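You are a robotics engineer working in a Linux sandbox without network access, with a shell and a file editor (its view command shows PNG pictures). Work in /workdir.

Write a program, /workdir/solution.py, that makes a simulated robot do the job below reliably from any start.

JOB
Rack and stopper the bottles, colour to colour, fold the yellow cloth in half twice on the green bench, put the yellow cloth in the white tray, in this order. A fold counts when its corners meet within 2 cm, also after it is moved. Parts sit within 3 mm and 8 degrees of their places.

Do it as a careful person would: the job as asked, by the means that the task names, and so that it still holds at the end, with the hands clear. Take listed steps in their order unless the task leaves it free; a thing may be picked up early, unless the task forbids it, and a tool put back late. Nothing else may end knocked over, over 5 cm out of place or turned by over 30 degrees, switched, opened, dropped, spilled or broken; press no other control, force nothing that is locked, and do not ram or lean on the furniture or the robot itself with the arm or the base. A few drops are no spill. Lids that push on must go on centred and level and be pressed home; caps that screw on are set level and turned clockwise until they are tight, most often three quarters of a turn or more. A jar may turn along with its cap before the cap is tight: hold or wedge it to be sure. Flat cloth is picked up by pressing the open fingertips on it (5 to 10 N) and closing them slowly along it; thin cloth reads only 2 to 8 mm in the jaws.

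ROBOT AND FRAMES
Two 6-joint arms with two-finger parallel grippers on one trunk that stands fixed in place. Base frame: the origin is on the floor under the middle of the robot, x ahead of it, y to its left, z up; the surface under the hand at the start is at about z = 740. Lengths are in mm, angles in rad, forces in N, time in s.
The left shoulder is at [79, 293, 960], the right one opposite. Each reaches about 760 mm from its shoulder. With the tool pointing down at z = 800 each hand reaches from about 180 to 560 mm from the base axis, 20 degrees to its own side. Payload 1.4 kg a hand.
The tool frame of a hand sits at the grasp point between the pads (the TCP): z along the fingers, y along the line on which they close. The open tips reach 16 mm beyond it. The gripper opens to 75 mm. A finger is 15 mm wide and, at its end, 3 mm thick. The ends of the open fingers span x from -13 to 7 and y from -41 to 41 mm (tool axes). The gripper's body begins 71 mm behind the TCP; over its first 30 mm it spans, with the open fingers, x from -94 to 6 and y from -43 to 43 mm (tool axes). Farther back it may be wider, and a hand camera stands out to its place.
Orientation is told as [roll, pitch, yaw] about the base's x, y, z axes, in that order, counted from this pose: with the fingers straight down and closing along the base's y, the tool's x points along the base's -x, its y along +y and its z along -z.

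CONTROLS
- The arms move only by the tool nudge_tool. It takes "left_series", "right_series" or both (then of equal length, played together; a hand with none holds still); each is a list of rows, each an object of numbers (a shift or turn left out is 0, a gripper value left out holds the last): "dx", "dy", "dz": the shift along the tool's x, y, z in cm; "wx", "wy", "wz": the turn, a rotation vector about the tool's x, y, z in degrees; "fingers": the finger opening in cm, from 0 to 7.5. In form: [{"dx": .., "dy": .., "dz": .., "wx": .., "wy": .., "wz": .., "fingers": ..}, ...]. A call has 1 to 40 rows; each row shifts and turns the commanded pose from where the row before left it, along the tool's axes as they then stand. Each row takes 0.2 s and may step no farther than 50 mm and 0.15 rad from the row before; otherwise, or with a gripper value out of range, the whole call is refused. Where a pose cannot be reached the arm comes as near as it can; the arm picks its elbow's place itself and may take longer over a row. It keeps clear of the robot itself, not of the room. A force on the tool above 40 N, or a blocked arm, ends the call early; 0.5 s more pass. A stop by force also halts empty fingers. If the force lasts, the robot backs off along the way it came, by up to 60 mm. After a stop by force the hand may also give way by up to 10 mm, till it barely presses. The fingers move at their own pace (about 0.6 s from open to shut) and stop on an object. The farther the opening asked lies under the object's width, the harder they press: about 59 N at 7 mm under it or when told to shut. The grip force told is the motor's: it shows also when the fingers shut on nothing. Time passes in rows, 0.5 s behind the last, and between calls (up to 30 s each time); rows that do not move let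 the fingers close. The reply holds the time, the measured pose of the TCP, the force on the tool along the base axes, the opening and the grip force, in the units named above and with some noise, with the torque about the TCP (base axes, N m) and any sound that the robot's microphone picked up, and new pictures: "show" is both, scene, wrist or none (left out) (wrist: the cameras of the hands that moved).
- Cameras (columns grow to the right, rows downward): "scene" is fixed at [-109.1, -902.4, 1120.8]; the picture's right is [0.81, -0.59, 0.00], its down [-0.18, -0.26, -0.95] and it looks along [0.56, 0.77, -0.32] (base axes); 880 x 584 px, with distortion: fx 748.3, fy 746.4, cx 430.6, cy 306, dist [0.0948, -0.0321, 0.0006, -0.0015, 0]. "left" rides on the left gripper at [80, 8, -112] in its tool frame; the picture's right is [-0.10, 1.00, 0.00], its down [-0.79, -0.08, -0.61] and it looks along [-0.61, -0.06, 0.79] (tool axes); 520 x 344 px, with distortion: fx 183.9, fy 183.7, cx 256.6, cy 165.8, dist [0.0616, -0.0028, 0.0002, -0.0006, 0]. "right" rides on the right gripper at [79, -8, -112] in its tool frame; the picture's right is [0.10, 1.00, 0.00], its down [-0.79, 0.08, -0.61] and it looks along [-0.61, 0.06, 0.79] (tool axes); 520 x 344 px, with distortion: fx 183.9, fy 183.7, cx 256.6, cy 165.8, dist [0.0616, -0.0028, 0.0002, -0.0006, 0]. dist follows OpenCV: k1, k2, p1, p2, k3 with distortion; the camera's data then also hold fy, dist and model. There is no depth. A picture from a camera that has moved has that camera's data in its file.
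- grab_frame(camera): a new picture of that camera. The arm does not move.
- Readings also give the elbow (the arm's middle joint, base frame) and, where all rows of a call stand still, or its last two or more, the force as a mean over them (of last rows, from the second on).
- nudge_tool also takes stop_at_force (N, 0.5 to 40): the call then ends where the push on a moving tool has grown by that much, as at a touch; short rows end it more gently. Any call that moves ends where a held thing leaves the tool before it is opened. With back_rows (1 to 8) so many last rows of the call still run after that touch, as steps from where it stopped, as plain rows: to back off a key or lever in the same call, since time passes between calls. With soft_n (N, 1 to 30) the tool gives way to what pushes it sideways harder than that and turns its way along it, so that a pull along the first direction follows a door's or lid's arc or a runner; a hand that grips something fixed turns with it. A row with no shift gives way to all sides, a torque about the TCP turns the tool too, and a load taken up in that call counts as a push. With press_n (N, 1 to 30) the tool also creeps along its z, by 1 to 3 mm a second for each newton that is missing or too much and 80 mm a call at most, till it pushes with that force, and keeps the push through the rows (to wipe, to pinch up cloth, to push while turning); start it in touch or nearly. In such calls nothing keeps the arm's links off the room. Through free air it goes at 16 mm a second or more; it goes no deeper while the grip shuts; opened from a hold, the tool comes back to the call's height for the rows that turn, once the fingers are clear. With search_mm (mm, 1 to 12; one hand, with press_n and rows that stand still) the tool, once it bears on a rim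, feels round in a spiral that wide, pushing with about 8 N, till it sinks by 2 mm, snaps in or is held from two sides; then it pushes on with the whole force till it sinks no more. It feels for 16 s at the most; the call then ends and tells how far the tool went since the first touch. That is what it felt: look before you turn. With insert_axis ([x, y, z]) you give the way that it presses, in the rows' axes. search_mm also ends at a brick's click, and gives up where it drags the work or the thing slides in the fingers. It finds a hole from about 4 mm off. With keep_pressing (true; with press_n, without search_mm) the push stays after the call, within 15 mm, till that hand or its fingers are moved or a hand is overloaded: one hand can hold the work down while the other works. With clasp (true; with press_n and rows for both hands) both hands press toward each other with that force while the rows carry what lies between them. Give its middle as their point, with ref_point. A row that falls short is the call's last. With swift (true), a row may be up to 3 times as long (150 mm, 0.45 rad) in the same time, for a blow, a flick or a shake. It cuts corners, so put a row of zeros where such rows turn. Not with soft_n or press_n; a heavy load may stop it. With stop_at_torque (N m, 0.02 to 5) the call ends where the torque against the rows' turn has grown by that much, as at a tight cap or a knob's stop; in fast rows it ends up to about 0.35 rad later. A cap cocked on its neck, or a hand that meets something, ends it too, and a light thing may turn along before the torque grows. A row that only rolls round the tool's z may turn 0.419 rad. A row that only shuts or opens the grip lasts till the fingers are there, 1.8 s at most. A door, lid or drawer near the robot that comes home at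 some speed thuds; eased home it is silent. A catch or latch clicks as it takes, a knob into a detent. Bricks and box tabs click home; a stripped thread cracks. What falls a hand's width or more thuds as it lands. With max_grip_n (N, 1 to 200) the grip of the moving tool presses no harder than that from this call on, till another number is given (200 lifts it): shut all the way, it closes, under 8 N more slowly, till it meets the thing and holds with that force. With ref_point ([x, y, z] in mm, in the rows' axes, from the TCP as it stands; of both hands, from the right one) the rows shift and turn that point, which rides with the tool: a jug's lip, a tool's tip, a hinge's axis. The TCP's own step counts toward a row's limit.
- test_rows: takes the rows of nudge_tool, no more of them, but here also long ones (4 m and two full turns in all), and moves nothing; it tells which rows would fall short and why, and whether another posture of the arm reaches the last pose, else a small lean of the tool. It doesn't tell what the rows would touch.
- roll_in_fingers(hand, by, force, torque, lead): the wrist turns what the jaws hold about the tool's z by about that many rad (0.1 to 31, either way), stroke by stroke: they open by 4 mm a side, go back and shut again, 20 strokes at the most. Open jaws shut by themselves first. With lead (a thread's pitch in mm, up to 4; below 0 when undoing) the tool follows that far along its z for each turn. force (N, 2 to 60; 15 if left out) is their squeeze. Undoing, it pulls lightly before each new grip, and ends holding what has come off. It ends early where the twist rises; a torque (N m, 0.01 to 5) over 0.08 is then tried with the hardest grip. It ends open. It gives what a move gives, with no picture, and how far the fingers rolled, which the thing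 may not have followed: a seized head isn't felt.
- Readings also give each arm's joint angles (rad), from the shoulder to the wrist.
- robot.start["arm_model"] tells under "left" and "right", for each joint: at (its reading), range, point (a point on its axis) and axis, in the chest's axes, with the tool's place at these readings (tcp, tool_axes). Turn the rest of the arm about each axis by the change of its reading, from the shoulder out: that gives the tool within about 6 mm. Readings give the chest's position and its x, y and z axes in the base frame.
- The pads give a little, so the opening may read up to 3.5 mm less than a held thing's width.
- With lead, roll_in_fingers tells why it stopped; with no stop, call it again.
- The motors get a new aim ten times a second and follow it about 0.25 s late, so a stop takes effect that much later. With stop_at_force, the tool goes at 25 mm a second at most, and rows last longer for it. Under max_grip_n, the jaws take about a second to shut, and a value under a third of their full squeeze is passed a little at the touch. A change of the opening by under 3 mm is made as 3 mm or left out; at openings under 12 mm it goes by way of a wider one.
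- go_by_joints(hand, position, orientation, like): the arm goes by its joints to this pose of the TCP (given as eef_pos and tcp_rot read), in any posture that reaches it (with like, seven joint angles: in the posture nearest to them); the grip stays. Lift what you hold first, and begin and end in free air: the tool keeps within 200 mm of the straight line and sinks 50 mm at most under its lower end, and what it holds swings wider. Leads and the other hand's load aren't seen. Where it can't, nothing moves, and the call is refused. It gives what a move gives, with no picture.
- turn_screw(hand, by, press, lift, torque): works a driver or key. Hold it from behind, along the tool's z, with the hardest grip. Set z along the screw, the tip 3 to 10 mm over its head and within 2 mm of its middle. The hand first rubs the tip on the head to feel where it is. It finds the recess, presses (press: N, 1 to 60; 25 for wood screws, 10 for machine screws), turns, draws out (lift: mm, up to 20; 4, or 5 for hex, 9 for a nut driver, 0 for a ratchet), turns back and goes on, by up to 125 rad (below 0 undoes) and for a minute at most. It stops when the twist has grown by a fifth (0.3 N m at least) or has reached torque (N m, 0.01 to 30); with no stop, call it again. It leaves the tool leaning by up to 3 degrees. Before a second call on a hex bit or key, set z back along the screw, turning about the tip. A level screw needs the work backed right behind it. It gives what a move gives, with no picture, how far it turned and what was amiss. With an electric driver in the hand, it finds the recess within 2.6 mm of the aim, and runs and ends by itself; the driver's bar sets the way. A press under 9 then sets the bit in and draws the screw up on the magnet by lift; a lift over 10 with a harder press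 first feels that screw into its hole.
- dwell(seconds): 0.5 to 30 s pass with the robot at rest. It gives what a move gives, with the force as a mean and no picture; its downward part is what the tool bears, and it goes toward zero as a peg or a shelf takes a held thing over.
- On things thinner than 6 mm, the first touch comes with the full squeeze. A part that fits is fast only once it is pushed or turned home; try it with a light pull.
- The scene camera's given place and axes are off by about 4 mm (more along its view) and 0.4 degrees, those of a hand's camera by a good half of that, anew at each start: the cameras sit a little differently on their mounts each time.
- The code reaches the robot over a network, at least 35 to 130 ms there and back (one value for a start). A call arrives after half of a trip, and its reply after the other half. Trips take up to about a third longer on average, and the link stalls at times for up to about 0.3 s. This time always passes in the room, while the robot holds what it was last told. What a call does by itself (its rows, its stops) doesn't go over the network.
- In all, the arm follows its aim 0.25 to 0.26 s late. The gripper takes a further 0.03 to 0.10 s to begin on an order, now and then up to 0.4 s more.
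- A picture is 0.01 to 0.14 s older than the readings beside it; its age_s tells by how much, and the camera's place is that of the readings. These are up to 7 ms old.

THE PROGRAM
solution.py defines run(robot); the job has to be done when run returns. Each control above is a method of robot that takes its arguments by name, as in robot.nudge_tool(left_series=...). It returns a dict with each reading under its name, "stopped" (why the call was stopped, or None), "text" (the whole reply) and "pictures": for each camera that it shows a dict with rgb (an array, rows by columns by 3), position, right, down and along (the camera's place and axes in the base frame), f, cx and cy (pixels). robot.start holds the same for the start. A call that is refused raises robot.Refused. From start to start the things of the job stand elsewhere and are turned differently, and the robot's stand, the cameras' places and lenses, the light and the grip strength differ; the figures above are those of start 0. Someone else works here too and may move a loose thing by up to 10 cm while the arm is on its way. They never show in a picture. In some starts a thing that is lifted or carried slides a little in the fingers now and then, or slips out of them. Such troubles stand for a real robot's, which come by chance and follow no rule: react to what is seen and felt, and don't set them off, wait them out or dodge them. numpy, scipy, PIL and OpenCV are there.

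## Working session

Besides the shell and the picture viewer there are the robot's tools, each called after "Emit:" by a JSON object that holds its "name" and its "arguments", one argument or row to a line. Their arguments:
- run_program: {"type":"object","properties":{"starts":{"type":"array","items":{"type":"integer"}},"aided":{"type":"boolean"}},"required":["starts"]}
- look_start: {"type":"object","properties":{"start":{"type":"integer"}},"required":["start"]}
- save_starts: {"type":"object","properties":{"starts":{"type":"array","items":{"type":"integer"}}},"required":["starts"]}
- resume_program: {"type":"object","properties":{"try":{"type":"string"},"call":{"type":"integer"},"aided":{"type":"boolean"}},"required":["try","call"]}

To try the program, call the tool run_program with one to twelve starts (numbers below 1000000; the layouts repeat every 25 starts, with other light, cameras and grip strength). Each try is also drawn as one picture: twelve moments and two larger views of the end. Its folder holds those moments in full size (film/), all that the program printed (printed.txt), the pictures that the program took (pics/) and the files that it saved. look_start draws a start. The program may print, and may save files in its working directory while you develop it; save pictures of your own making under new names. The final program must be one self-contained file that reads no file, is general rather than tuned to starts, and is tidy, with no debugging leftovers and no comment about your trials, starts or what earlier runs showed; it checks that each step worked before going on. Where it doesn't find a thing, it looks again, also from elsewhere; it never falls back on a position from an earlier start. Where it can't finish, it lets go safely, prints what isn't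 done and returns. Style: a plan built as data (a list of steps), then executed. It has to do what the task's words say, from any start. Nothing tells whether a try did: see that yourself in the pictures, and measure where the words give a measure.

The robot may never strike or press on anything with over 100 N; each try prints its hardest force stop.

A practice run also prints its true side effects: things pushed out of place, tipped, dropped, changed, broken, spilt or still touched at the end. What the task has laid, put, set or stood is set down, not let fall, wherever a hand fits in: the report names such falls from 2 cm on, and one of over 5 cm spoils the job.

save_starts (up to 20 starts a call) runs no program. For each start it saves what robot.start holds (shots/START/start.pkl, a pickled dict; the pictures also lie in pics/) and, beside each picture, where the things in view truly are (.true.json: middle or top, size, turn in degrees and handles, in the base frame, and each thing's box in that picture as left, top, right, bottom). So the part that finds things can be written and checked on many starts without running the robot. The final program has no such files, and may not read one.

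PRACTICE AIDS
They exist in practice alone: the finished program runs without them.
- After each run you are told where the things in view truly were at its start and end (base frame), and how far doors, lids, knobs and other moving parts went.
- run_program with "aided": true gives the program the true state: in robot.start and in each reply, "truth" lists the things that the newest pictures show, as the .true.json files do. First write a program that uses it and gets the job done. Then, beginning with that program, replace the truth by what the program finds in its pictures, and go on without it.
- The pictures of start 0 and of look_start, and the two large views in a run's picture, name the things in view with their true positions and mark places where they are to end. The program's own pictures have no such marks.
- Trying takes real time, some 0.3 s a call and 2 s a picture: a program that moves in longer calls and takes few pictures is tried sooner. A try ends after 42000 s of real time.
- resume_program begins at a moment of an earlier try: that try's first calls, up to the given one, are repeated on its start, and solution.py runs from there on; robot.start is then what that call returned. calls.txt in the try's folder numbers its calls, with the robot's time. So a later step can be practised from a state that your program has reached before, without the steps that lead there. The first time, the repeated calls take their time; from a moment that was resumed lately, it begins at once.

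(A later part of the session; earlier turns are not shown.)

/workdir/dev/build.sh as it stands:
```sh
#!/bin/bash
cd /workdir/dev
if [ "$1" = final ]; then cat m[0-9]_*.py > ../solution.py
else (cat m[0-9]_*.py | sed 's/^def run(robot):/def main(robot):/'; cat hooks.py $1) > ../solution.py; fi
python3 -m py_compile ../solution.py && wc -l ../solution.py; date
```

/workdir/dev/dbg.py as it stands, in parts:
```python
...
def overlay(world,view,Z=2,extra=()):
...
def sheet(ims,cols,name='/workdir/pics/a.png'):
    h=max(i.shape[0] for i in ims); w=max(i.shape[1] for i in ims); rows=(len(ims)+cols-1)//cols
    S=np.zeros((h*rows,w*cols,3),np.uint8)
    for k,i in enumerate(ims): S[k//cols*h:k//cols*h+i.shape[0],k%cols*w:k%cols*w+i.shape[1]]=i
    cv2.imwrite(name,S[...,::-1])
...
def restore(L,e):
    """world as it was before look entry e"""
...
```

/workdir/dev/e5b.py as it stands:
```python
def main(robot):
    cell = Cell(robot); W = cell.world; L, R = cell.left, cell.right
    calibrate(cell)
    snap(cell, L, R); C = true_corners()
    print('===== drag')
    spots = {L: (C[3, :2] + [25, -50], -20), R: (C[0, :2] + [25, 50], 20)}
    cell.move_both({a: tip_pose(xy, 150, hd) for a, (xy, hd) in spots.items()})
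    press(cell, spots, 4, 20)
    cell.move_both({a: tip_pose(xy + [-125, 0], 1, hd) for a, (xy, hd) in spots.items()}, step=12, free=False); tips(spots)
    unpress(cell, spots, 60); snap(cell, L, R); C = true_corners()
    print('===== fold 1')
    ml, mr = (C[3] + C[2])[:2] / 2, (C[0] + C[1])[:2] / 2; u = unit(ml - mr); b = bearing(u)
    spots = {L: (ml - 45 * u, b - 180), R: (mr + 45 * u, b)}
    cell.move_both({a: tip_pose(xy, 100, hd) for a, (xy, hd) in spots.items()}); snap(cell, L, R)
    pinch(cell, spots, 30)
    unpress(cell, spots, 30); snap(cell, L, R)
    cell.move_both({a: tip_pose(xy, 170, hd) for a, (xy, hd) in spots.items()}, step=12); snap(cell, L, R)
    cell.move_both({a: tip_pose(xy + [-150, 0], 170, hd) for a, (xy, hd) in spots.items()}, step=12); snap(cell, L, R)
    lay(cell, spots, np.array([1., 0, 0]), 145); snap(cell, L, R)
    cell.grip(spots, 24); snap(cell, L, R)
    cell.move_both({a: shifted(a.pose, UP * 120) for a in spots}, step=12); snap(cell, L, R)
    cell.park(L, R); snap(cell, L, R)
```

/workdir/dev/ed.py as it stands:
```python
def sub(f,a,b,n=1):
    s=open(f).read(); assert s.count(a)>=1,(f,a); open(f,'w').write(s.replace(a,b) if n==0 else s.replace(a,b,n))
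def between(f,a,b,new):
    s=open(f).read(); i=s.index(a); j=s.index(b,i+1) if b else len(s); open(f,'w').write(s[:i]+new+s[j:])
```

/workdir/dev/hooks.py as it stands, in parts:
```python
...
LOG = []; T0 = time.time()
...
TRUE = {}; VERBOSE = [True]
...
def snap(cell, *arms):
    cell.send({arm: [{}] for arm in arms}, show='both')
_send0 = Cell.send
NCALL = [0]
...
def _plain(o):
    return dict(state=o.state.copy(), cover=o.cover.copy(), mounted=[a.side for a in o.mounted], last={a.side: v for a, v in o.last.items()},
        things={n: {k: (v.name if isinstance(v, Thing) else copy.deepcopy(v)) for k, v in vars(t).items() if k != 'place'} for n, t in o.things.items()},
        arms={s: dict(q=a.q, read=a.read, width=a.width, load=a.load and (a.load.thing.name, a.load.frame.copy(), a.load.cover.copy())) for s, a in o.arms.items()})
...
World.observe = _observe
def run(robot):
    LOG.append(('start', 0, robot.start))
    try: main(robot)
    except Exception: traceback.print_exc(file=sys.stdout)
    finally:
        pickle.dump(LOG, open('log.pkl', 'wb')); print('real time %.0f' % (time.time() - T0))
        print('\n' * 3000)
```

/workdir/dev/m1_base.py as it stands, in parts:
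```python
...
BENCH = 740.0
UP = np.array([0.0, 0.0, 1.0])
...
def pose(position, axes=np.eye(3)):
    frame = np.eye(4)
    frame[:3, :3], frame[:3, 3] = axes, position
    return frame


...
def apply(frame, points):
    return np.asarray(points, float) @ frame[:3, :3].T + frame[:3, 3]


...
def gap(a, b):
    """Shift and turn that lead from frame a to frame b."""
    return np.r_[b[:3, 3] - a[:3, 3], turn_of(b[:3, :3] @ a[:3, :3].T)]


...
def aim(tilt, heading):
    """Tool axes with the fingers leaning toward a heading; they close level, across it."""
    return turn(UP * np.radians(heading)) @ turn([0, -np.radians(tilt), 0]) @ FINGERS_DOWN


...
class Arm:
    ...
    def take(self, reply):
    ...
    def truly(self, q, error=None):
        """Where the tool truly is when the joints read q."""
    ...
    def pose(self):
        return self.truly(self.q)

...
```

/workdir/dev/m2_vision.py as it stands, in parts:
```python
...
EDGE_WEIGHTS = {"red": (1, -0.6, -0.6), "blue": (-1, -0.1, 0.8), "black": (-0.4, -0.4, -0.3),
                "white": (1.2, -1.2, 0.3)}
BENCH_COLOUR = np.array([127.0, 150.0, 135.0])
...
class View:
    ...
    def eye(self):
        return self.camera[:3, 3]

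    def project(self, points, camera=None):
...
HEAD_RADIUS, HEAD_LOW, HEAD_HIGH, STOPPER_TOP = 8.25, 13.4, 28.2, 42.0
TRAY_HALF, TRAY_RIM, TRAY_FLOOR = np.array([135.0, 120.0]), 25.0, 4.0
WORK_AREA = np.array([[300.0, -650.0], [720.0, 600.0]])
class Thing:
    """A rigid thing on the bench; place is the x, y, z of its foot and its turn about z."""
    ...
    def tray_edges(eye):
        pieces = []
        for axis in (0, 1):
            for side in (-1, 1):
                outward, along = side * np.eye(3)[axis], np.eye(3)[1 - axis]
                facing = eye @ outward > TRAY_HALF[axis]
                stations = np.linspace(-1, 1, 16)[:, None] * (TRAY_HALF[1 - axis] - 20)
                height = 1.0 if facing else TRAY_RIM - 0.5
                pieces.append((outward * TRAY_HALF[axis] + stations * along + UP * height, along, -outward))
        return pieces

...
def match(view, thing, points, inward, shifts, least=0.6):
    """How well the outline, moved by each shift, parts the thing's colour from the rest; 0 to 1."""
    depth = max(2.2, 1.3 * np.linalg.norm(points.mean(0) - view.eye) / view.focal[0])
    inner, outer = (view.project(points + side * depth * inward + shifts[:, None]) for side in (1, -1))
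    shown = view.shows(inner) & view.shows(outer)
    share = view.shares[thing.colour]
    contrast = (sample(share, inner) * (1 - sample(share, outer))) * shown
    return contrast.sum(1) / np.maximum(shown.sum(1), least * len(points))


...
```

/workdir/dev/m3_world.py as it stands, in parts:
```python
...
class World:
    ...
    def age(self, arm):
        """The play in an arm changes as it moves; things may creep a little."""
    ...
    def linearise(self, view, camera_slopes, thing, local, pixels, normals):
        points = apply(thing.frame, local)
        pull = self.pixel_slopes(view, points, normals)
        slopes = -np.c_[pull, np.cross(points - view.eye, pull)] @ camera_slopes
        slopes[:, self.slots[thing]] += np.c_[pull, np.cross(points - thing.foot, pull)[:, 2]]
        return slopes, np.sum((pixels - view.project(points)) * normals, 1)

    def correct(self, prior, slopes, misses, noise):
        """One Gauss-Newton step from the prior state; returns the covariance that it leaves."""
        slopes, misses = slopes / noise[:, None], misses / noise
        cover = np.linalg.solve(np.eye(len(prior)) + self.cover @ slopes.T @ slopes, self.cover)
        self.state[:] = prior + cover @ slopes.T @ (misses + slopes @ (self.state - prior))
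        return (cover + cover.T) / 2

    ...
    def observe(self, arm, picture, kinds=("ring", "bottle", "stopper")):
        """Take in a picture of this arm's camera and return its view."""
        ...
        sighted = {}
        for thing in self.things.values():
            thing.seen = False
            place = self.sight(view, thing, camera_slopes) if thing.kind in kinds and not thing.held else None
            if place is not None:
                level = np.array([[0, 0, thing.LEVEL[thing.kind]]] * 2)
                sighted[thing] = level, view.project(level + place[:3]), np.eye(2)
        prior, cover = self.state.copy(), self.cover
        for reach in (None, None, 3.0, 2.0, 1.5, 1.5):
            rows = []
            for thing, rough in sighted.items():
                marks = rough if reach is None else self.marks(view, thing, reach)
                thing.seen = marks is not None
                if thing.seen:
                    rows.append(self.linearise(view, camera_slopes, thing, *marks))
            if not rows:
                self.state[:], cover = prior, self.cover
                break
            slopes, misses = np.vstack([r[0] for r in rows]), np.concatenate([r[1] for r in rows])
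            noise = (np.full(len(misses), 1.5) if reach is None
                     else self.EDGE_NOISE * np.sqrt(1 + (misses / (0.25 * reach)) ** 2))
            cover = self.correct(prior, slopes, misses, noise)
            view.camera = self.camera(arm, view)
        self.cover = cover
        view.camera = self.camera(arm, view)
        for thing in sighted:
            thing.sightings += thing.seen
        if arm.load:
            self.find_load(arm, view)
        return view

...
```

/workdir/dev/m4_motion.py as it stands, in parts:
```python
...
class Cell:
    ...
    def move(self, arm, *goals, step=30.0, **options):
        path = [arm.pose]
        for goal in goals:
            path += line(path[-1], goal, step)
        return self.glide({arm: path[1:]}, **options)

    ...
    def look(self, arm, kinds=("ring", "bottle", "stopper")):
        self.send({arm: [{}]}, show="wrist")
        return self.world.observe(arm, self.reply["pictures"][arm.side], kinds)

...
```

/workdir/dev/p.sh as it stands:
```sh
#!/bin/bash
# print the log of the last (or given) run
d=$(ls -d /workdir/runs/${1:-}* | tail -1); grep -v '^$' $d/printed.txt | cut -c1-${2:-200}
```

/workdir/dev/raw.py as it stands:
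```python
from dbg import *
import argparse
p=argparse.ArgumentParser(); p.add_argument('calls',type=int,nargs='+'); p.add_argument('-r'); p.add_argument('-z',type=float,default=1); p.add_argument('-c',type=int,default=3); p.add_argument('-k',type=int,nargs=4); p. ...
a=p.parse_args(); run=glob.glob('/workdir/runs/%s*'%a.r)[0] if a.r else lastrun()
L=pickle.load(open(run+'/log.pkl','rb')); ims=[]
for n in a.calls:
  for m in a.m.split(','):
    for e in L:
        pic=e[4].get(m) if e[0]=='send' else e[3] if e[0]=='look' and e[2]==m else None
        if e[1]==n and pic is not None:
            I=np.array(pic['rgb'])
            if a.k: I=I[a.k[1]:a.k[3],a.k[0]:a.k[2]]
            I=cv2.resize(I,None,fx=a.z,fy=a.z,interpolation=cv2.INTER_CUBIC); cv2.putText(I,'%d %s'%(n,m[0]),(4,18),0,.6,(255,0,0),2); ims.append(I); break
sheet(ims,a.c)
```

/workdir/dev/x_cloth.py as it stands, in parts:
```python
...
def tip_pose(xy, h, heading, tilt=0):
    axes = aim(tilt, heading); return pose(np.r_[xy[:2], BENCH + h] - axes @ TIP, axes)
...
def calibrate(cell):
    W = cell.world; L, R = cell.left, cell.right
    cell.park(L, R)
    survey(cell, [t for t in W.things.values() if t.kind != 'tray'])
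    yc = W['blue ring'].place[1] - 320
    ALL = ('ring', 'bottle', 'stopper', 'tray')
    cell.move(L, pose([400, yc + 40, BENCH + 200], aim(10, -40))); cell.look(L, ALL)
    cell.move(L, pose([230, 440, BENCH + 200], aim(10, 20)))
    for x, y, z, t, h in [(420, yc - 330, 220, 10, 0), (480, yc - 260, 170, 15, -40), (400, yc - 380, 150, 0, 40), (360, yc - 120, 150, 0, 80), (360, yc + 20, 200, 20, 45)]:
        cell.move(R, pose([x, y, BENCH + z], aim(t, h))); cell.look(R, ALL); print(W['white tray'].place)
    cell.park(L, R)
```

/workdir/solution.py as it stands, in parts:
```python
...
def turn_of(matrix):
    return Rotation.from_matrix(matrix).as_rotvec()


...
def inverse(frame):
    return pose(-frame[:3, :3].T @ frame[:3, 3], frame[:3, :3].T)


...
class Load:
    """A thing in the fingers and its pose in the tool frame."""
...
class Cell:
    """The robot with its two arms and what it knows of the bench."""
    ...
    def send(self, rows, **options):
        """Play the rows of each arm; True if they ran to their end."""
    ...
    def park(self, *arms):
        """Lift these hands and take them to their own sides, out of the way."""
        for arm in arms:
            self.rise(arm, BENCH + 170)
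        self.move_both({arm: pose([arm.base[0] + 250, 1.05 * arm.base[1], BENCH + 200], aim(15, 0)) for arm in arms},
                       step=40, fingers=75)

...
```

View /workdir/pics/a.png

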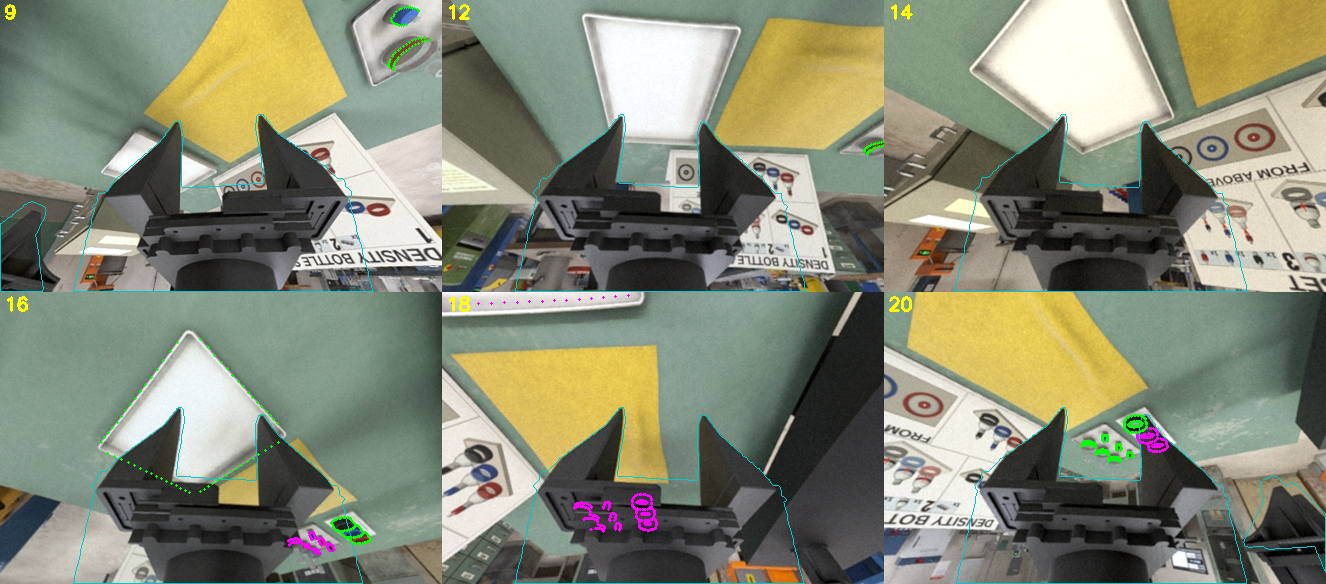

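```bash
cd /workdir/dev
python3 - <<'E'
from ed import *
sub('m2_vision.py','"white": (1.2, -1.2, 0.3)}','"white": (1.5, -1.6, 0.1)}')
sub('m2_vision.py','depth = max(2.2, 1.3 *','depth = max(9.0 if thing.kind == "tray" else 2.2, 1.3 *')
between('m3_world.py','        for reach in (None, None, 3.0','            cover = self.correct(prior, slopes, misses, noise)\n            view.camera','''        for reaches in ((0, 0), (0, 0), (3, 9), (2, 5), (1.5, 3), (1.5, 2)):
            rows = []
            for thing, rough in sighted.items():
                reach = reaches[thing.kind == "tray"]
                marks = self.marks(view, thing, reach) if reach else rough
                thing.seen = marks is not None
                if thing.seen:
                    slopes, misses = self.linearise(view, camera_slopes, thing, *marks)
                    noise = self.EDGE_NOISE * np.hypot(1, 4 * misses / reach) if reach else np.full(2, 1.5)
                    rows.append((slopes, misses, noise * (1.5 if thing.kind == "tray" else 1)))
            if not rows:
                self.state[:], cover = prior, self.cover
                break
            slopes, misses, noise = (np.concatenate(part) for part in zip(*rows))
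''')
E
cat > t_b.py <<'E'
from dbg import *
L=pickle.load(open('../runs/008_start5/log.pkl','rb'))
W=None; ims=[]
for e in L:
    if e[0]=='look':
        if W is None: W=restore(L,e)
        for s,d in e[4]['arms'].items(): a=W.arms[s]; a.q,a.read,a.width=d['q'],d['read'],d['width']
        a=W.arms[e[2]]; b=a.pose; t=time.time(); v=W.observe(a,e[3],*e[5]); g=gap(b,a.pose)
        print(e[1],''.join('X' if t.seen else '.' for t in W.things.values()),g[:3],np.degrees(g[3:]),W['white tray'].place,round(time.time()-t,2))
        if e[1]>=9: ims.append(overlay(W,v,0.85))
sheet(ims,3)
for a in W.arms.values():
    print(np.degrees(a.error[:9]),a.error[9:12],np.degrees(a.error[12:15]),a.error[21:24])
    S=W.slopes(a,lambda e:a.truly(a.q,e)); sd=np.sqrt(np.diag(S@W.cover@S.T)); print('sd',sd[:3],np.degrees(sd[3:]))
E
python3 t_b.py
```

```text
3 XXXXXXXXX. [ 3.08  2.61 -4.19] [-0.36  5.47 -0.24] [  0.   0. 740.   0.] 1.68
5 ..XXXXXXX. [-1.33  1.52  1.61] [ 0.1  -0.1  -1.04] [  0.   0. 740.   0.] 0.11
7 XXXXXXXXX. [-1.8  -1.26 -1.68] [0.01 0.27 0.24] [  0.   0. 740.   0.] 0.14
9 ...X...X.. [0.27 1.43 0.77] [-0.02 -0.11  0.11] [  0.   0. 740.   0.] 1.44
12 ...X.....X [ 1.25 -0.61 -0.07] [ 0.39  0.78 -1.79] [ 515.19 -289.86  740.01    0.  ] 2.0
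14 .........X [ 0.27 -2.    0.29] [0.17 0.27 0.02] [ 513.43 -289.83  740.      0.  ] 0.04
16 XXX......X [ 0.63 -0.53 -1.02] [-0.14 -0.46  0.41] [ 512.1  -291.42  740.02    0.01] 0.08
18 .......... [-0.47 -0.49  0.24] [ 0.1   0.13 -0.17] [ 512.1  -291.42  740.02    0.01] 0.03
20 ..XXXXXXX. [-0.6   1.27 -3.15] [-1.05  0.65  0.2 ] [ 512.42 -290.46  740.04    0.01] 0.11
[ 0.05 -0.32  2.03  3.84 -0.78 -0.83 -0.15 -0.09 -0.26] [-0.11  2.45  3.87] [-0.45 -0.13 -0.  ] [-0.72  0.22 -0.93]
sd [6.8  5.67 2.56] [0.62 0.55 0.75]
[-0.9  -0.2  -0.48  2.16 -0.64  0.74  0.02  0.18 -0.84] [ 0.93 -2.37  0.85] [-0.28 -0.42 -0.04] [ 0.97 -1.22 -1.2 ]
sd [4.68 4.08 1.64] [0.23 0.26 0.73]
```

View /workdir/pics/a.png

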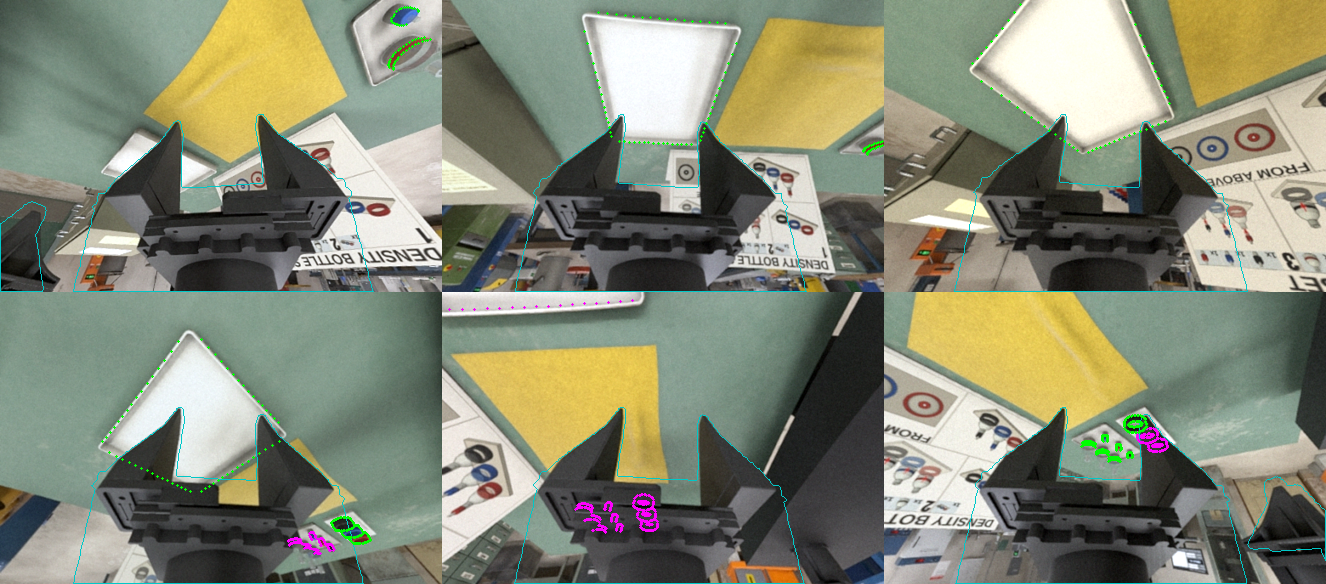

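```bash
cd /workdir/dev && python3 - <<'E'
import json
d=json.load(open('/workdir/shots/5/pics/000_right.true.json')); d=d if isinstance(d,list) else [v for v in d.values() if isinstance(v,list)][0]
for t in d:
    if 'tray' in t['name']: print(t)
E
python3 raw.py -r 008 14 -m right -k 30 0 330 200 -z 2.2; cp ../pics/a.png ../pics/b.png; python3 raw.py -r 008 18 -m right -k 0 0 300 100 -z 2.2; python3 -c "
from dbg import *
sheet([cv2.imread('/workdir/pics/%s.png'%n)[:,:660,::-1] for n in 'ba'],2)"
```

```text
{'name': 'cloth tray', 'top': [510.0, -290.0, 744.0], 'size': [234.0, 264.0], 'yaw': -90.0}
{'name': 'white tray', 'centre': [510.0, -290.0, 752.0], 'size': [240.0, 270.0, 25.0], 'yaw': -90.0, 'tilt': 0, 'foot_top_z': [740.0, 765.0], 'box': [44, 115, 188, 215]}
```

View /workdir/pics/a.png

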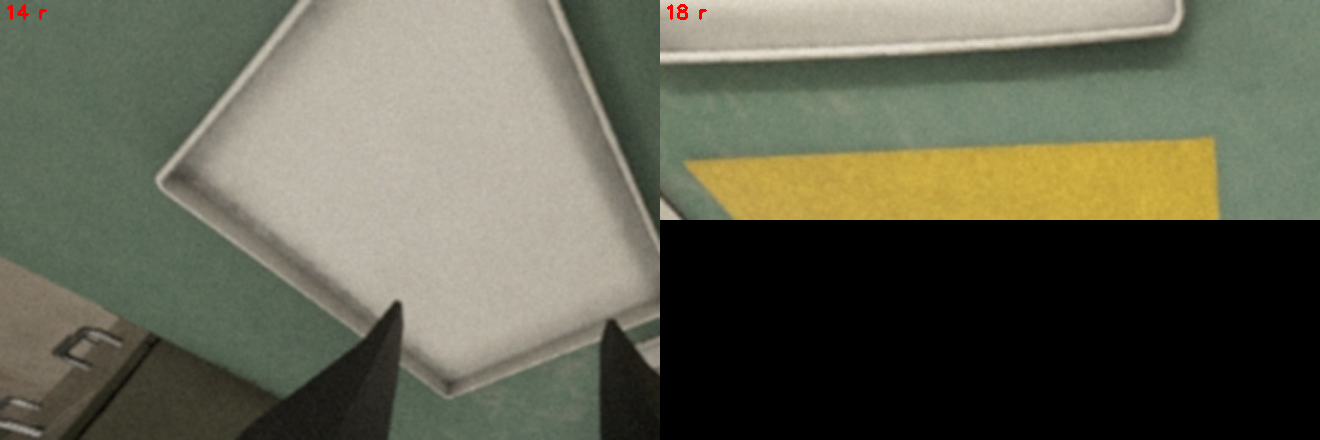

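```bash
cd /workdir/dev && cat > t_b.py <<'E'
from dbg import *
import dbg
L=pickle.load(open('../runs/008_start5/log.pkl','rb'))
last=[e for e in L if e[0]=='send'][-1][2]
W0=None
for grow in (0,2,4,6,8):
  for low in (1.0,):
    def tray_edges(eye):
        pieces=[]
        for axis in (0,1):
            for side in (-1,1):
                outward,along=side*np.eye(3)[axis],np.eye(3)[1-axis]
                facing=eye@outward-TRAY_HALF[axis]>eye[2]*0.35
                st=np.linspace(-1,1,16)[:,None]*(TRAY_HALF[1-axis]-20)
                if not facing: pieces.append((outward*(TRAY_HALF[axis]+grow)+st*along+UP*24,along,-outward))
        return pieces
    Thing.tray_edges=staticmethod(tray_edges)
    W=None; out=''
    for e in L:
        if e[0]=='look':
            if W is None: W=restore(L,e)
            for s,d in e[4]['arms'].items(): a=W.arms[s]; a.q,a.read,a.width=d['q'],d['read'],d['width']
            a=W.arms[e[2]]; b=a.pose; v=W.observe(a,e[3],*e[5]); g=gap(b,a.pose)
            if e[1]>=12:
                t=W['white tray']; m=W.marks(v,t,9); r=np.sum((m[1]-v.project(apply(t.frame,m[0])))*m[2],1) if m else np.zeros(1)
                out+=' | %d %s %.1f,%.1f,%.1f r%.1f'%(e[1],'X' if t.seen else '.',*g[:3],np.median(r))
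    a=W.arms['right']; a.take(last); W.age(a)
    print(grow,out,'tip',apply(a.pose,[0,0,16])[2].round(1),W['white tray'].place)
E
python3 t_b.py
```

```text
0  | 12 X 2.2,-0.5,-0.2 r-0.0 | 14 X -1.7,-1.6,0.5 r-0.0 | 16 X 2.4,0.6,-1.2 r-0.1 | 18 . -0.7,-1.1,-0.1 r-3.7 | 20 . 3.5,1.9,-1.5 r0.0 tip 742.0 [ 509.42 -290.24  740.02    0.  ]
2  | 12 X 3.7,-0.9,5.3 r-0.0 | 14 X -1.6,-1.2,-1.1 r-0.0 | 16 X 1.8,-2.1,-2.4 r-0.1 | 18 . -0.5,-0.6,0.7 r-6.0 | 20 . 4.8,2.7,-3.8 r0.0 tip 743.7 [ 513.28 -292.35  739.99    0.01]
4  | 12 X 5.7,-0.7,10.8 r0.0 | 14 X -1.8,-0.8,-3.1 r-0.1 | 16 X 0.9,-4.1,-2.1 r-0.1 | 18 . -0.5,0.1,0.9 r-5.7 | 20 . 8.7,2.5,-4.6 r0.0 tip 745.7 [ 516.1  -294.13  739.98    0.01]
6  | 12 X 6.9,-1.3,15.1 r0.1 | 14 X -1.2,0.5,-4.0 r-0.0 | 16 X -0.8,-6.6,-1.0 r0.1 | 18 . -0.3,1.0,0.7 r-3.3 | 20 . 12.9,2.9,-6.3 r0.0 tip 747.8 [ 518.8  -295.16  739.94    0.01]
8  | 12 X 7.0,-8.2,19.8 r-0.0 | 14 X 0.2,3.4,-5.1 r-0.2 | 16 X -2.3,-6.8,0.1 r0.1 | 18 . -0.2,1.9,0.4 r-1.0 | 20 . 18.3,6.0,-7.5 r0.0 tip 750.0 [ 522.04 -297.17  739.89    0.02]
```

```bash
cd /workdir/dev && python3 - <<'E'
from ed import *
between('m2_vision.py','                facing = eye @ outward > TRAY_HALF','        return pieces','''                stations = np.linspace(-1, 1, 16)[:, None] * (TRAY_HALF[1 - axis] - 20)
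                if eye @ outward - TRAY_HALF[axis] < 0.35 * eye[2]:
                    pieces.append((outward * TRAY_HALF[axis] + stations * along + UP * TRAY_RIM, along, -outward))
''')
sub('m2_vision.py','np.array([135.0, 120.0]), 25.0, 4.0','np.array([135.0, 120.0]), 24.0, 4.0')
E
cat > t_b.py <<'E'
from dbg import *
L=pickle.load(open('../runs/008_start5/log.pkl','rb'))
W=None; ims=[]
C=np.array([[367.0, -126.0, 741.0], [664.0, -129.0, 742.0], [662.0, 210.0, 741.0], [364.0, 206.0, 746.0]])
for e in L:
    if e[0]=='look':
        if W is None: W=restore(L,e)
        for s,d in e[4]['arms'].items(): a=W.arms[s]; a.q,a.read,a.width=d['q'],d['read'],d['width']
        a=W.arms[e[2]]; b=a.pose; t=time.time(); v=W.observe(a,e[3],*e[5]); g=gap(b,a.pose)
        print(e[1],''.join('X' if t.seen else '.' for t in W.things.values()),g[:3],np.degrees(g[3:]),W['white tray'].place,np.degrees(a.q).round(),e[3].get('age_s'))
        if e[1]>=14: ims.append(overlay(W,v,1.25,[C]))
sheet(ims,2)
E
python3 t_b.py
```

```text
3 XXXXXXXXX. [ 3.08  2.61 -4.19] [-0.36  5.47 -0.24] [  0.   0. 740.   0.] [  7.   6. 111.  41.  90.   0.] 0.127
5 ..XXXXXXX. [-1.33  1.52  1.61] [ 0.1  -0.1  -1.04] [  0.   0. 740.   0.] [15. 16. 99. 38. 92.  1.] 0.106
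7 XXXXXXXXX. [-1.8  -1.26 -1.68] [0.01 0.27 0.24] [  0.   0. 740.   0.] [ -6.  13. 102.  37.  91.   1.] 0.124
9 ...X...X.. [0.27 1.43 0.77] [-0.02 -0.11  0.11] [  0.   0. 740.   0.] [36. 26. 81. 58. 90. -4.] 0.097
12 ...X.....X [ 2.17 -0.49 -0.17] [ 0.67  1.72 -2.  ] [ 509.06 -288.7   740.01   -0.  ] [ 2. 20. 85. 65. 90.  1.] 0.119
14 .........X [-1.73 -1.58  0.49] [ 0.16 -0.25 -0.11] [ 510.36 -289.08  740.     -0.  ] [ 11.  33.  76.  61. 101.  48.] 0.114
16 XXX......X [ 2.35  0.56 -1.17] [-0.17 -0.39  0.57] [ 508.33 -291.14  740.     -0.  ] [ -2.  26.  95.  61.  90. -43.] 0.127
18 .......... [-0.67 -1.06 -0.07] [ 0.16  0.14 -0.21] [ 508.33 -291.14  740.     -0.  ] [ 41.  32.  84.  64.  90. -41.] 0.098
20 ..XXXXXXX. [ 3.49  1.93 -1.45] [-0.9   0.04  0.33] [ 509.42 -290.24  740.02    0.  ] [51. 36. 65. 58. 92.  4.] 0.105
```

View /workdir/pics/a.png

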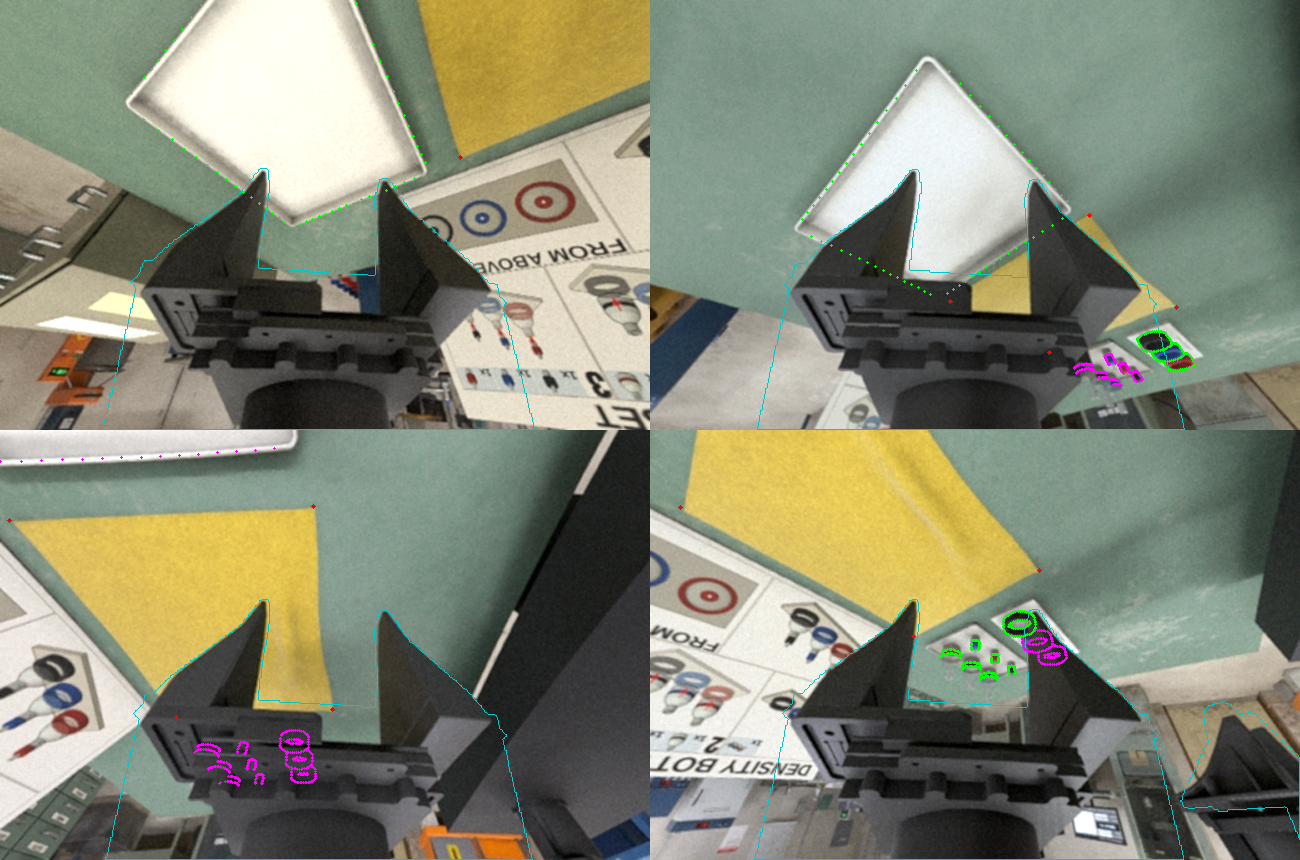

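```bash
cd /workdir/dev && python3 - <<'E'
from ed import *
sub('e5b.py',"{L: (C[3, :2] + [25, -50], -20), R: (C[0, :2] + [25, 50], 20)}","{L: (C[3, :2] + [18, -40], 0), R: (C[0, :2] + [18, 40], 0)}")
sub('e5b.py',"ml - 45 * u","ml - 27 * u"); sub('e5b.py',"mr + 45 * u","mr + 27 * u")
sub('e5b.py',"xy + [-150, 0], 170","xy + [40, 0], 170"); sub('e5b.py',"np.array([1., 0, 0])","np.array([-1., 0, 0])")
sub('x_cloth.py',"    cell.move(L, pose([400, yc + 40, BENCH + 200], aim(10, -40))); cell.look(L, ALL)\n","")
sub('x_cloth.py',"(360, yc - 120, 150, 0, 80), ","")
E
cat x_cloth.py e5b.py > e5.py; ./build.sh e5.py
```

```text
1159 ../solution.py
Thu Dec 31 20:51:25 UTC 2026
```

Emit:
{"name": "run_program", "arguments": {
  "starts": [5],
  "aided": true
}}

```text
start 5: the program ran to its end; ended at 52 s after 24 calls; force stops 0; side effects: bottle cloth is still touched; picture: runs/010_start5/film.png
truly, at the start (base frame, mm): bottle rack middle [440.0, 360.0, 753.0], turned -90.0 degrees; red density bottle middle [620.0, 288.0, 783.0], turned -90.0 degrees; red stopper middle [550.0, 360.0, 765.0], turned -90.0 degrees; blue density bottle middle [620.0, 432.0, 783.0], turned -90.0 degrees; blue stopper middle [550.0, 288.0, 765.0], turned -90.0 degrees; black density bottle middle [620.0, 360.0, 783.0], turned -90.0 degrees; black stopper middle [550.0, 432.0, 765.0], turned -90.0 degrees; yellow cloth middle [514.0, 40.0, 741.0], its own corners [[367.0, -126.0, 741.0], [664.0, -129.0, 742.0], [662.0, 210.0, 741.0], [364.0, 206.0, 746.0]], 100% lying open; green bench top [520.0, 40.0, 740.0], turned -90.0 degrees; cloth tray top [510.0, -290.0, 744.0], turned -90.0 degrees; white tray middle [510.0, -290.0, 752.0], turned -90.0 degrees
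truly, at the end (base frame, mm): bottle rack middle [440.0, 360.0, 753.0], turned -90.0 degrees; red density bottle middle [620.0, 288.0, 783.0], turned -90.0 degrees; red stopper middle [550.0, 360.0, 765.0], turned -90.0 degrees; blue density bottle middle [620.0, 432.0, 783.0], turned -90.0 degrees; blue stopper middle [550.0, 288.0, 765.0], turned -90.0 degrees; black density bottle middle [620.0, 360.0, 783.0], turned -90.0 degrees; black stopper middle [550.0, 432.0, 765.0], turned -90.0 degrees; yellow cloth middle [418.0, 33.0, 741.0], its own corners [[259.0, -123.0, 741.0], [555.0, -146.0, 742.0], [577.0, 192.0, 741.0], [278.0, 201.0, 745.0]], 99% lying open; green bench top [520.0, 40.0, 740.0], turned -90.0 degrees; cloth tray top [510.0, -290.0, 744.0], turned -90.0 degrees; white tray middle [510.0, -290.0, 752.0], turned -90.0 degrees; bottle tray middle [590.0, 360.0, 748.0], turned -90.0 degrees
```

```bash
cd /workdir && dev/p.sh | awk '/===== drag/,0' | cut -c1-190
```

```text
===== drag
#19 42s move_both L[383.9 165.5 907.1] t1 w75.0 F[-4.  2. -1.] R[385.5 -85.9 905.8] t0 w75.0 F[-2. -2. -1.] 
#20 44s move_both<press:1107 L[381.4 166.1 796. ] t0 w19.7 F[ 0. -0.  2.] R[384.4 -86.4 797.2] t0 w20.2 F[-1.  1.  1.] 
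#21 46s move_both<press:1108 L[380.5 166.7 766.8] t0 w19.7 F[-2.  0.  1.] R[384.1 -85.3 765.7] t0 w20.2 F[-1. -1.  2.] 
#22 47s move_both<press:1109 L[379.  165.8 760.9] t0 w19.7 F[-4.  2.  6.] R[384.9 -86.  758.3] t0 w20.2 F[1. 1. 2.] 
   CLOTH [[367, -126, 741], [664, -129, 742], [662, 210, 741], [364, 206, 745]] 
#23 48s press L[378.6 165.7 761.1] t1 w19.7 F[0. 0. 7.] R[384.4 -86.4 757.5] t0 w20.2 F[-0. -0.  6.] 
tips [array([378.4, 165.8, 745.1]), array([384.4, -86.5, 741.5])]
#24 TROUBLE [array([288.9, 160.9, 762.3]), array([274.5, -82.4, 758.4])] ["left hand out of reach, approached as far as the arm can: row 13 (row 13: the arm would meet the robot's body; shor
Traceback (most recent call last):
  File "solution.py", line 1097, in run
    try: main(robot)
         ~~~~^^^^^^^
  File "solution.py", line 1146, in main
    cell.move_both({a: tip_pose(xy + [-125, 0], 1, hd) for a, (xy, hd) in spots.items()}, step=12, free=False); tips(spots)
    ~~~~~~~~~~~~~~^^^^^^^^^^^^^^^^^^^^^^^^^^^^^^^^^^^^^^^^^^^^^^^^^^^^^^^^^^^^^^^^^^^^^^^^^^^^^^^^^^^^^^^^^^^^
  File "solution.py", line 827, in move_both
    return self.glide({arm: line(arm.pose, goal, rows=rows) for arm, goal in goals.items()}, **options)
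           ~~~~~~~~~~^^^^^^^^^^^^^^^^^^^^^^^^^^^^^^^^^^^^^^^^^^^^^^^^^^^^^^^^^^^^^^^^^^^^^^^^^^^^^^^^^^
  File "solution.py", line 818, in glide
    if not self.send(rows, **options):
           ~~~~~~~~~^^^^^^^^^^^^^^^^^
  File "solution.py", line 1061, in _send
    try: ok = _send0(self, rows, **o)
              ~~~~~~^^^^^^^^^^^^^^^^^
  File "solution.py", line 803, in send
    raise Trouble("an arm did not get where it was sent")
<run_path>.Trouble: an arm did not get where it was sent
real time 50
```

```bash
cd /workdir/dev && python3 - <<'E'
from ed import *
sub('hooks.py',"def run(robot):","""FROZEN = {}
def freeze(cell):
    d = _plain(cell.world)
    d['armvars'] = {s: copy.deepcopy({k: v for k, v in vars(a).items() if k not in ('error', 'load')}) for s, a in cell.arms.items()}
    d['true'] = dict(TRUE); d['n'] = NCALL[0]
    FROZEN[NCALL[0]] = d
def thaw(robot):
    import base64, zlib
    p, start = pickle.loads(zlib.decompress(base64.b64decode(SNAPSHOT)))
    class R0: pass
    r0 = R0(); r0.start = start; cell = Cell(r0); cell.robot = robot; cell.reply = robot.start; W = cell.world; arms = cell.arms
    W.state[:] = p['state']; W.cover = p['cover'].copy(); W.mounted = {arms[s] for s in p['mounted']}; W.last = {arms[s]: v for s, v in p['last'].items()}
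    for n, d in p['things'].items():
        for k, v in d.items(): setattr(W[n], k, W[v] if k in ('seat', 'guest') and v else v)
    for s, a in arms.items():
        vars(a).update(p['armvars'][s]); d = p['arms'][s]
        if d['load']: a.load = Load(W[d['load'][0]], d['load'][1].copy()); a.load.cover = d['load'][2].copy()
    TRUE.update(p['true']); NCALL[0] = p['n']; LOG[0] = ('start', 0, start)
    return cell
for _name in ('glide', 'grip', 'look', 'settle'):
    def _wrap(f):
        def _g(self, *a, **k):
            freeze(self); r = f(self, *a, **k); freeze(self); return r
        return _g
    setattr(Cell, _name, _wrap(getattr(Cell, _name)))
def run(robot):""")
sub('hooks.py',"pickle.dump(LOG, open('log.pkl', 'wb'));","pickle.dump(LOG, open('log.pkl', 'wb')); pickle.dump(FROZEN, open('frozen.pkl', 'wb'));")
sub('hooks.py',"    cell.send({arm: [{}] for arm in arms}, show='both')","    cell.send({arm: [{}] for arm in arms}, show='both'); freeze(cell)")
E
cat > build.sh <<'E'
#!/bin/bash
# build.sh final | build.sh "tail files" [run call]
cd /workdir/dev
if [ "$1" = final ]; then cat m[0-9]_*.py > ../solution.py
else (cat m[0-9]_*.py | sed 's/^def run(robot):/def main(robot):/'; cat hooks.py $1) > ../solution.py; fi
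if [ -n "$2" ]; then python3 - $2 $3 >> ../solution.py <<'P'
import sys,pickle,glob,zlib,base64
d=glob.glob('/workdir/runs/%s*'%sys.argv[1])[0]; s=dict(pickle.load(open(d+'/log.pkl','rb'))[0][2]); s.pop('pictures',None)
print('SNAPSHOT = %r'%base64.b64encode(zlib.compress(pickle.dumps((pickle.load(open(d+'/frozen.pkl','rb'))[int(sys.argv[3])],s)))).decode())
P
fi
python3 -m py_compile ../solution.py && wc -l ../solution.py; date
E
cat > e6b.py <<'E'
def row_to(a, b):
    s = inverse(a) @ b
    return dict(zip(("dx", "dy", "dz", "wx", "wy", "wz"), map(float, np.r_[s[:3, 3] / 10, np.degrees(turn_of(s[:3, :3]))])))
def main(robot):
    cell = Cell(robot); L, R = cell.left, cell.right
    cell.park(L, R)
    def limit(a, y, h, hd, tilt):
        gs = [tip_pose([380, y], 100, hd, tilt)] + [tip_pose([x, y], h, hd, tilt) for x in range(380, 140, -10)]
        cur = a.command; ser = []
        for g in gs: ser.append(row_to(cur, g)); cur = g
        t = robot.test_rows(**{a.side + '_series': ser})['text']
        if 'every row' in t: return 'ok'
        import re
        n = int(re.search(r'row (\d+)', t).group(1)); 
        if a is L and y == 160 and h == -20 and tilt == 6 and hd == 0: print(t)
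        return '%d%s' % (380 - 10 * (n - 2), 'b' if 'body' in t[:t.find('short')] else '?')
    for a, sg in ((L, 1), (R, -1)):
      for hd in (0, 45, 90):
        for tilt in (-6, 0, 6):
            print(a.side, hd, tilt, [[limit(a, sg * y, h, -sg * hd, tilt) for y in (330, 240, 160, 80, 0)] for h in (5, -20)])
E
./build.sh "x_cloth.py e6b.py"
```

```text
1182 ../solution.py
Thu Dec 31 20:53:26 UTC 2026
```

Emit:
{"name": "run_program", "arguments": {
  "starts": [5],
  "aided": true
}}

```text
start 5: the program ran to its end; ended at 13 s after 181 calls; force stops 0; side effects: none; picture: runs/011_start5/film.png
truly, at the start (base frame, mm): bottle rack middle [440.0, 360.0, 753.0], turned -90.0 degrees; red density bottle middle [620.0, 288.0, 783.0], turned -90.0 degrees; red stopper middle [550.0, 360.0, 765.0], turned -90.0 degrees; blue density bottle middle [620.0, 432.0, 783.0], turned -90.0 degrees; blue stopper middle [550.0, 288.0, 765.0], turned -90.0 degrees; black density bottle middle [620.0, 360.0, 783.0], turned -90.0 degrees; black stopper middle [550.0, 432.0, 765.0], turned -90.0 degrees; yellow cloth middle [514.0, 40.0, 741.0], its own corners [[367.0, -126.0, 741.0], [664.0, -129.0, 742.0], [662.0, 210.0, 741.0], [364.0, 206.0, 746.0]], 100% lying open; green bench top [520.0, 40.0, 740.0], turned -90.0 degrees; cloth tray top [510.0, -290.0, 744.0], turned -90.0 degrees; white tray middle [510.0, -290.0, 752.0], turned -90.0 degrees
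truly, at the end (base frame, mm): bottle rack middle [440.0, 360.0, 753.0], turned -90.0 degrees; red density bottle middle [620.0, 288.0, 783.0], turned -90.0 degrees; red stopper middle [550.0, 360.0, 765.0], turned -90.0 degrees; blue density bottle middle [620.0, 432.0, 783.0], turned -90.0 degrees; blue stopper middle [550.0, 288.0, 765.0], turned -90.0 degrees; black density bottle middle [620.0, 360.0, 783.0], turned -90.0 degrees; black stopper middle [550.0, 432.0, 765.0], turned -90.0 degrees; yellow cloth middle [514.0, 40.0, 741.0], its own corners [[367.0, -126.0, 741.0], [664.0, -129.0, 742.0], [662.0, 210.0, 741.0], [364.0, 206.0, 746.0]], 100% lying open; green bench top [520.0, 40.0, 740.0], turned -90.0 degrees; cloth tray top [510.0, -290.0, 744.0], turned -90.0 degrees; white tray middle [510.0, -290.0, 752.0], turned -90.0 degrees; bottle tray middle [590.0, 360.0, 748.0], turned -90.0 degrees
```

```bash
cd /workdir && dev/p.sh "" 700 | tail -n +3
```

```text
left 0 -6 [['180?', '170?', '160?', '160?', '160?'], ['240?', '240?', '240?', '240?', '240?']]
left 0 0 [['200?', '190?', '160?', '160?', '160?'], ['260?', '260?', '260?', '260?', '260?']]
left hand would fall short: row 13, 14, 15, 16, 17, 18, 19, 20, 21, 22, 23, 24, 25 (row 13: the arm would meet the robot's body; short by 11.0 mm and 0.0 rad; no clear posture reaches the last pose from here; it does with the tool turned by [0.0, 0.524, 0.0] rad about the base axes)
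left 0 6 [['260?', '260?', '260?', '260?', '260?'], ['270?', '270?', '270?', '270?', '270?']]
left 45 -6 [['200?', '200?', '200?', '200?', '200?'], ['210?', '210?', '210?', '210?', '210?']]
left 45 0 [['210?', '210?', '210?', '210?', '210?'], ['230?', '230?', '230?', '230?', '230?']]
left 45 6 [['230?', '230?', '230?', '230?', '230?'], ['240?', '240?', '240?', '240?', '240?']]
left 90 -6 [['220?', '220?', '220?', '220?', '220?'], ['220?', '220?', '220?', '220?', '220?']]
left 90 0 [['220?', '220?', '220?', '220?', '220?'], ['220?', '220?', '220?', '220?', '220?']]
left 90 6 [['220?', '220?', '220?', '220?', '220?'], ['220?', '220?', '220?', '220?', '220?']]
right 0 -6 [['180?', '170?', '160?', '160?', '160?'], ['230?', '240?', '240?', '230?', '240?']]
right 0 0 [['200?', '190?', '160?', '160?', '160?'], ['260?', '260?', '260?', '260?', '260?']]
right 0 6 [['260?', '260?', '260?', '260?', '260?'], ['270?', '270?', '270?', '270?', '270?']]
right 45 -6 [['200?', '200?', '200?', '200?', '200?'], ['210?', '210?', '210?', '210?', '210?']]
right 45 0 [['210?', '210?', '210?', '210?', '210?'], ['230?', '230?', '230?', '230?', '230?']]
right 45 6 [['230?', '230?', '230?', '230?', '230?'], ['240?', '240?', '240?', '240?', '240?']]
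right 90 -6 [['220?', '220?', '220?', '220?', '220?'], ['220?', '220?', '220?', '220?', '220?']]
right 90 0 [['220?', '220?', '220?', '220?', '220?'], ['220?', '220?', '220?', '220?', '220?']]
right 90 6 [['220?', '220?', '220?', '220?', '220?'], ['220?', '220?', '220?', '220?', '220?']]
real time 28
```

```bash
cd /workdir/dev
sed -i 's/\[18, -40\], 0)/[18, -32], -60)/; s/\[18, 40\], 0)/[18, 32], 60)/' e5b.py; ./build.sh "x_cloth.py e5b.py"
```

```text
1184 ../solution.py
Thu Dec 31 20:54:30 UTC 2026
```

Emit:
{"name": "run_program", "arguments": {
  "starts": [5],
  "aided": true
}}

```text
start 5: the program ran to its end; ended at 57 s after 28 calls; force stops 0; side effects: bottle cloth is still touched; picture: runs/012_start5/film.png
truly, at the start (base frame, mm): bottle rack middle [440.0, 360.0, 753.0], turned -90.0 degrees; red density bottle middle [620.0, 288.0, 783.0], turned -90.0 degrees; red stopper middle [550.0, 360.0, 765.0], turned -90.0 degrees; blue density bottle middle [620.0, 432.0, 783.0], turned -90.0 degrees; blue stopper middle [550.0, 288.0, 765.0], turned -90.0 degrees; black density bottle middle [620.0, 360.0, 783.0], turned -90.0 degrees; black stopper middle [550.0, 432.0, 765.0], turned -90.0 degrees; yellow cloth middle [514.0, 40.0, 741.0], its own corners [[367.0, -126.0, 741.0], [664.0, -129.0, 742.0], [662.0, 210.0, 741.0], [364.0, 206.0, 746.0]], 100% lying open; green bench top [520.0, 40.0, 740.0], turned -90.0 degrees; cloth tray top [510.0, -290.0, 744.0], turned -90.0 degrees; white tray middle [510.0, -290.0, 752.0], turned -90.0 degrees
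truly, at the end (base frame, mm): bottle rack middle [440.0, 360.0, 753.0], turned -90.0 degrees; red density bottle middle [620.0, 288.0, 783.0], turned -90.0 degrees; red stopper middle [550.0, 360.0, 765.0], turned -90.0 degrees; blue density bottle middle [620.0, 432.0, 783.0], turned -90.0 degrees; blue stopper middle [550.0, 288.0, 765.0], turned -90.0 degrees; black density bottle middle [620.0, 360.0, 783.0], turned -90.0 degrees; black stopper middle [550.0, 432.0, 765.0], turned -90.0 degrees; yellow cloth middle [404.0, 31.0, 741.0], its own corners [[248.0, -127.0, 741.0], [546.0, -146.0, 742.0], [561.0, 193.0, 741.0], [262.0, 204.0, 745.0]], 100% lying open; green bench top [520.0, 40.0, 740.0], turned -90.0 degrees; cloth tray top [510.0, -290.0, 744.0], turned -90.0 degrees; white tray middle [510.0, -290.0, 752.0], turned -90.0 degrees; bottle tray middle [590.0, 360.0, 748.0], turned -90.0 degrees
```

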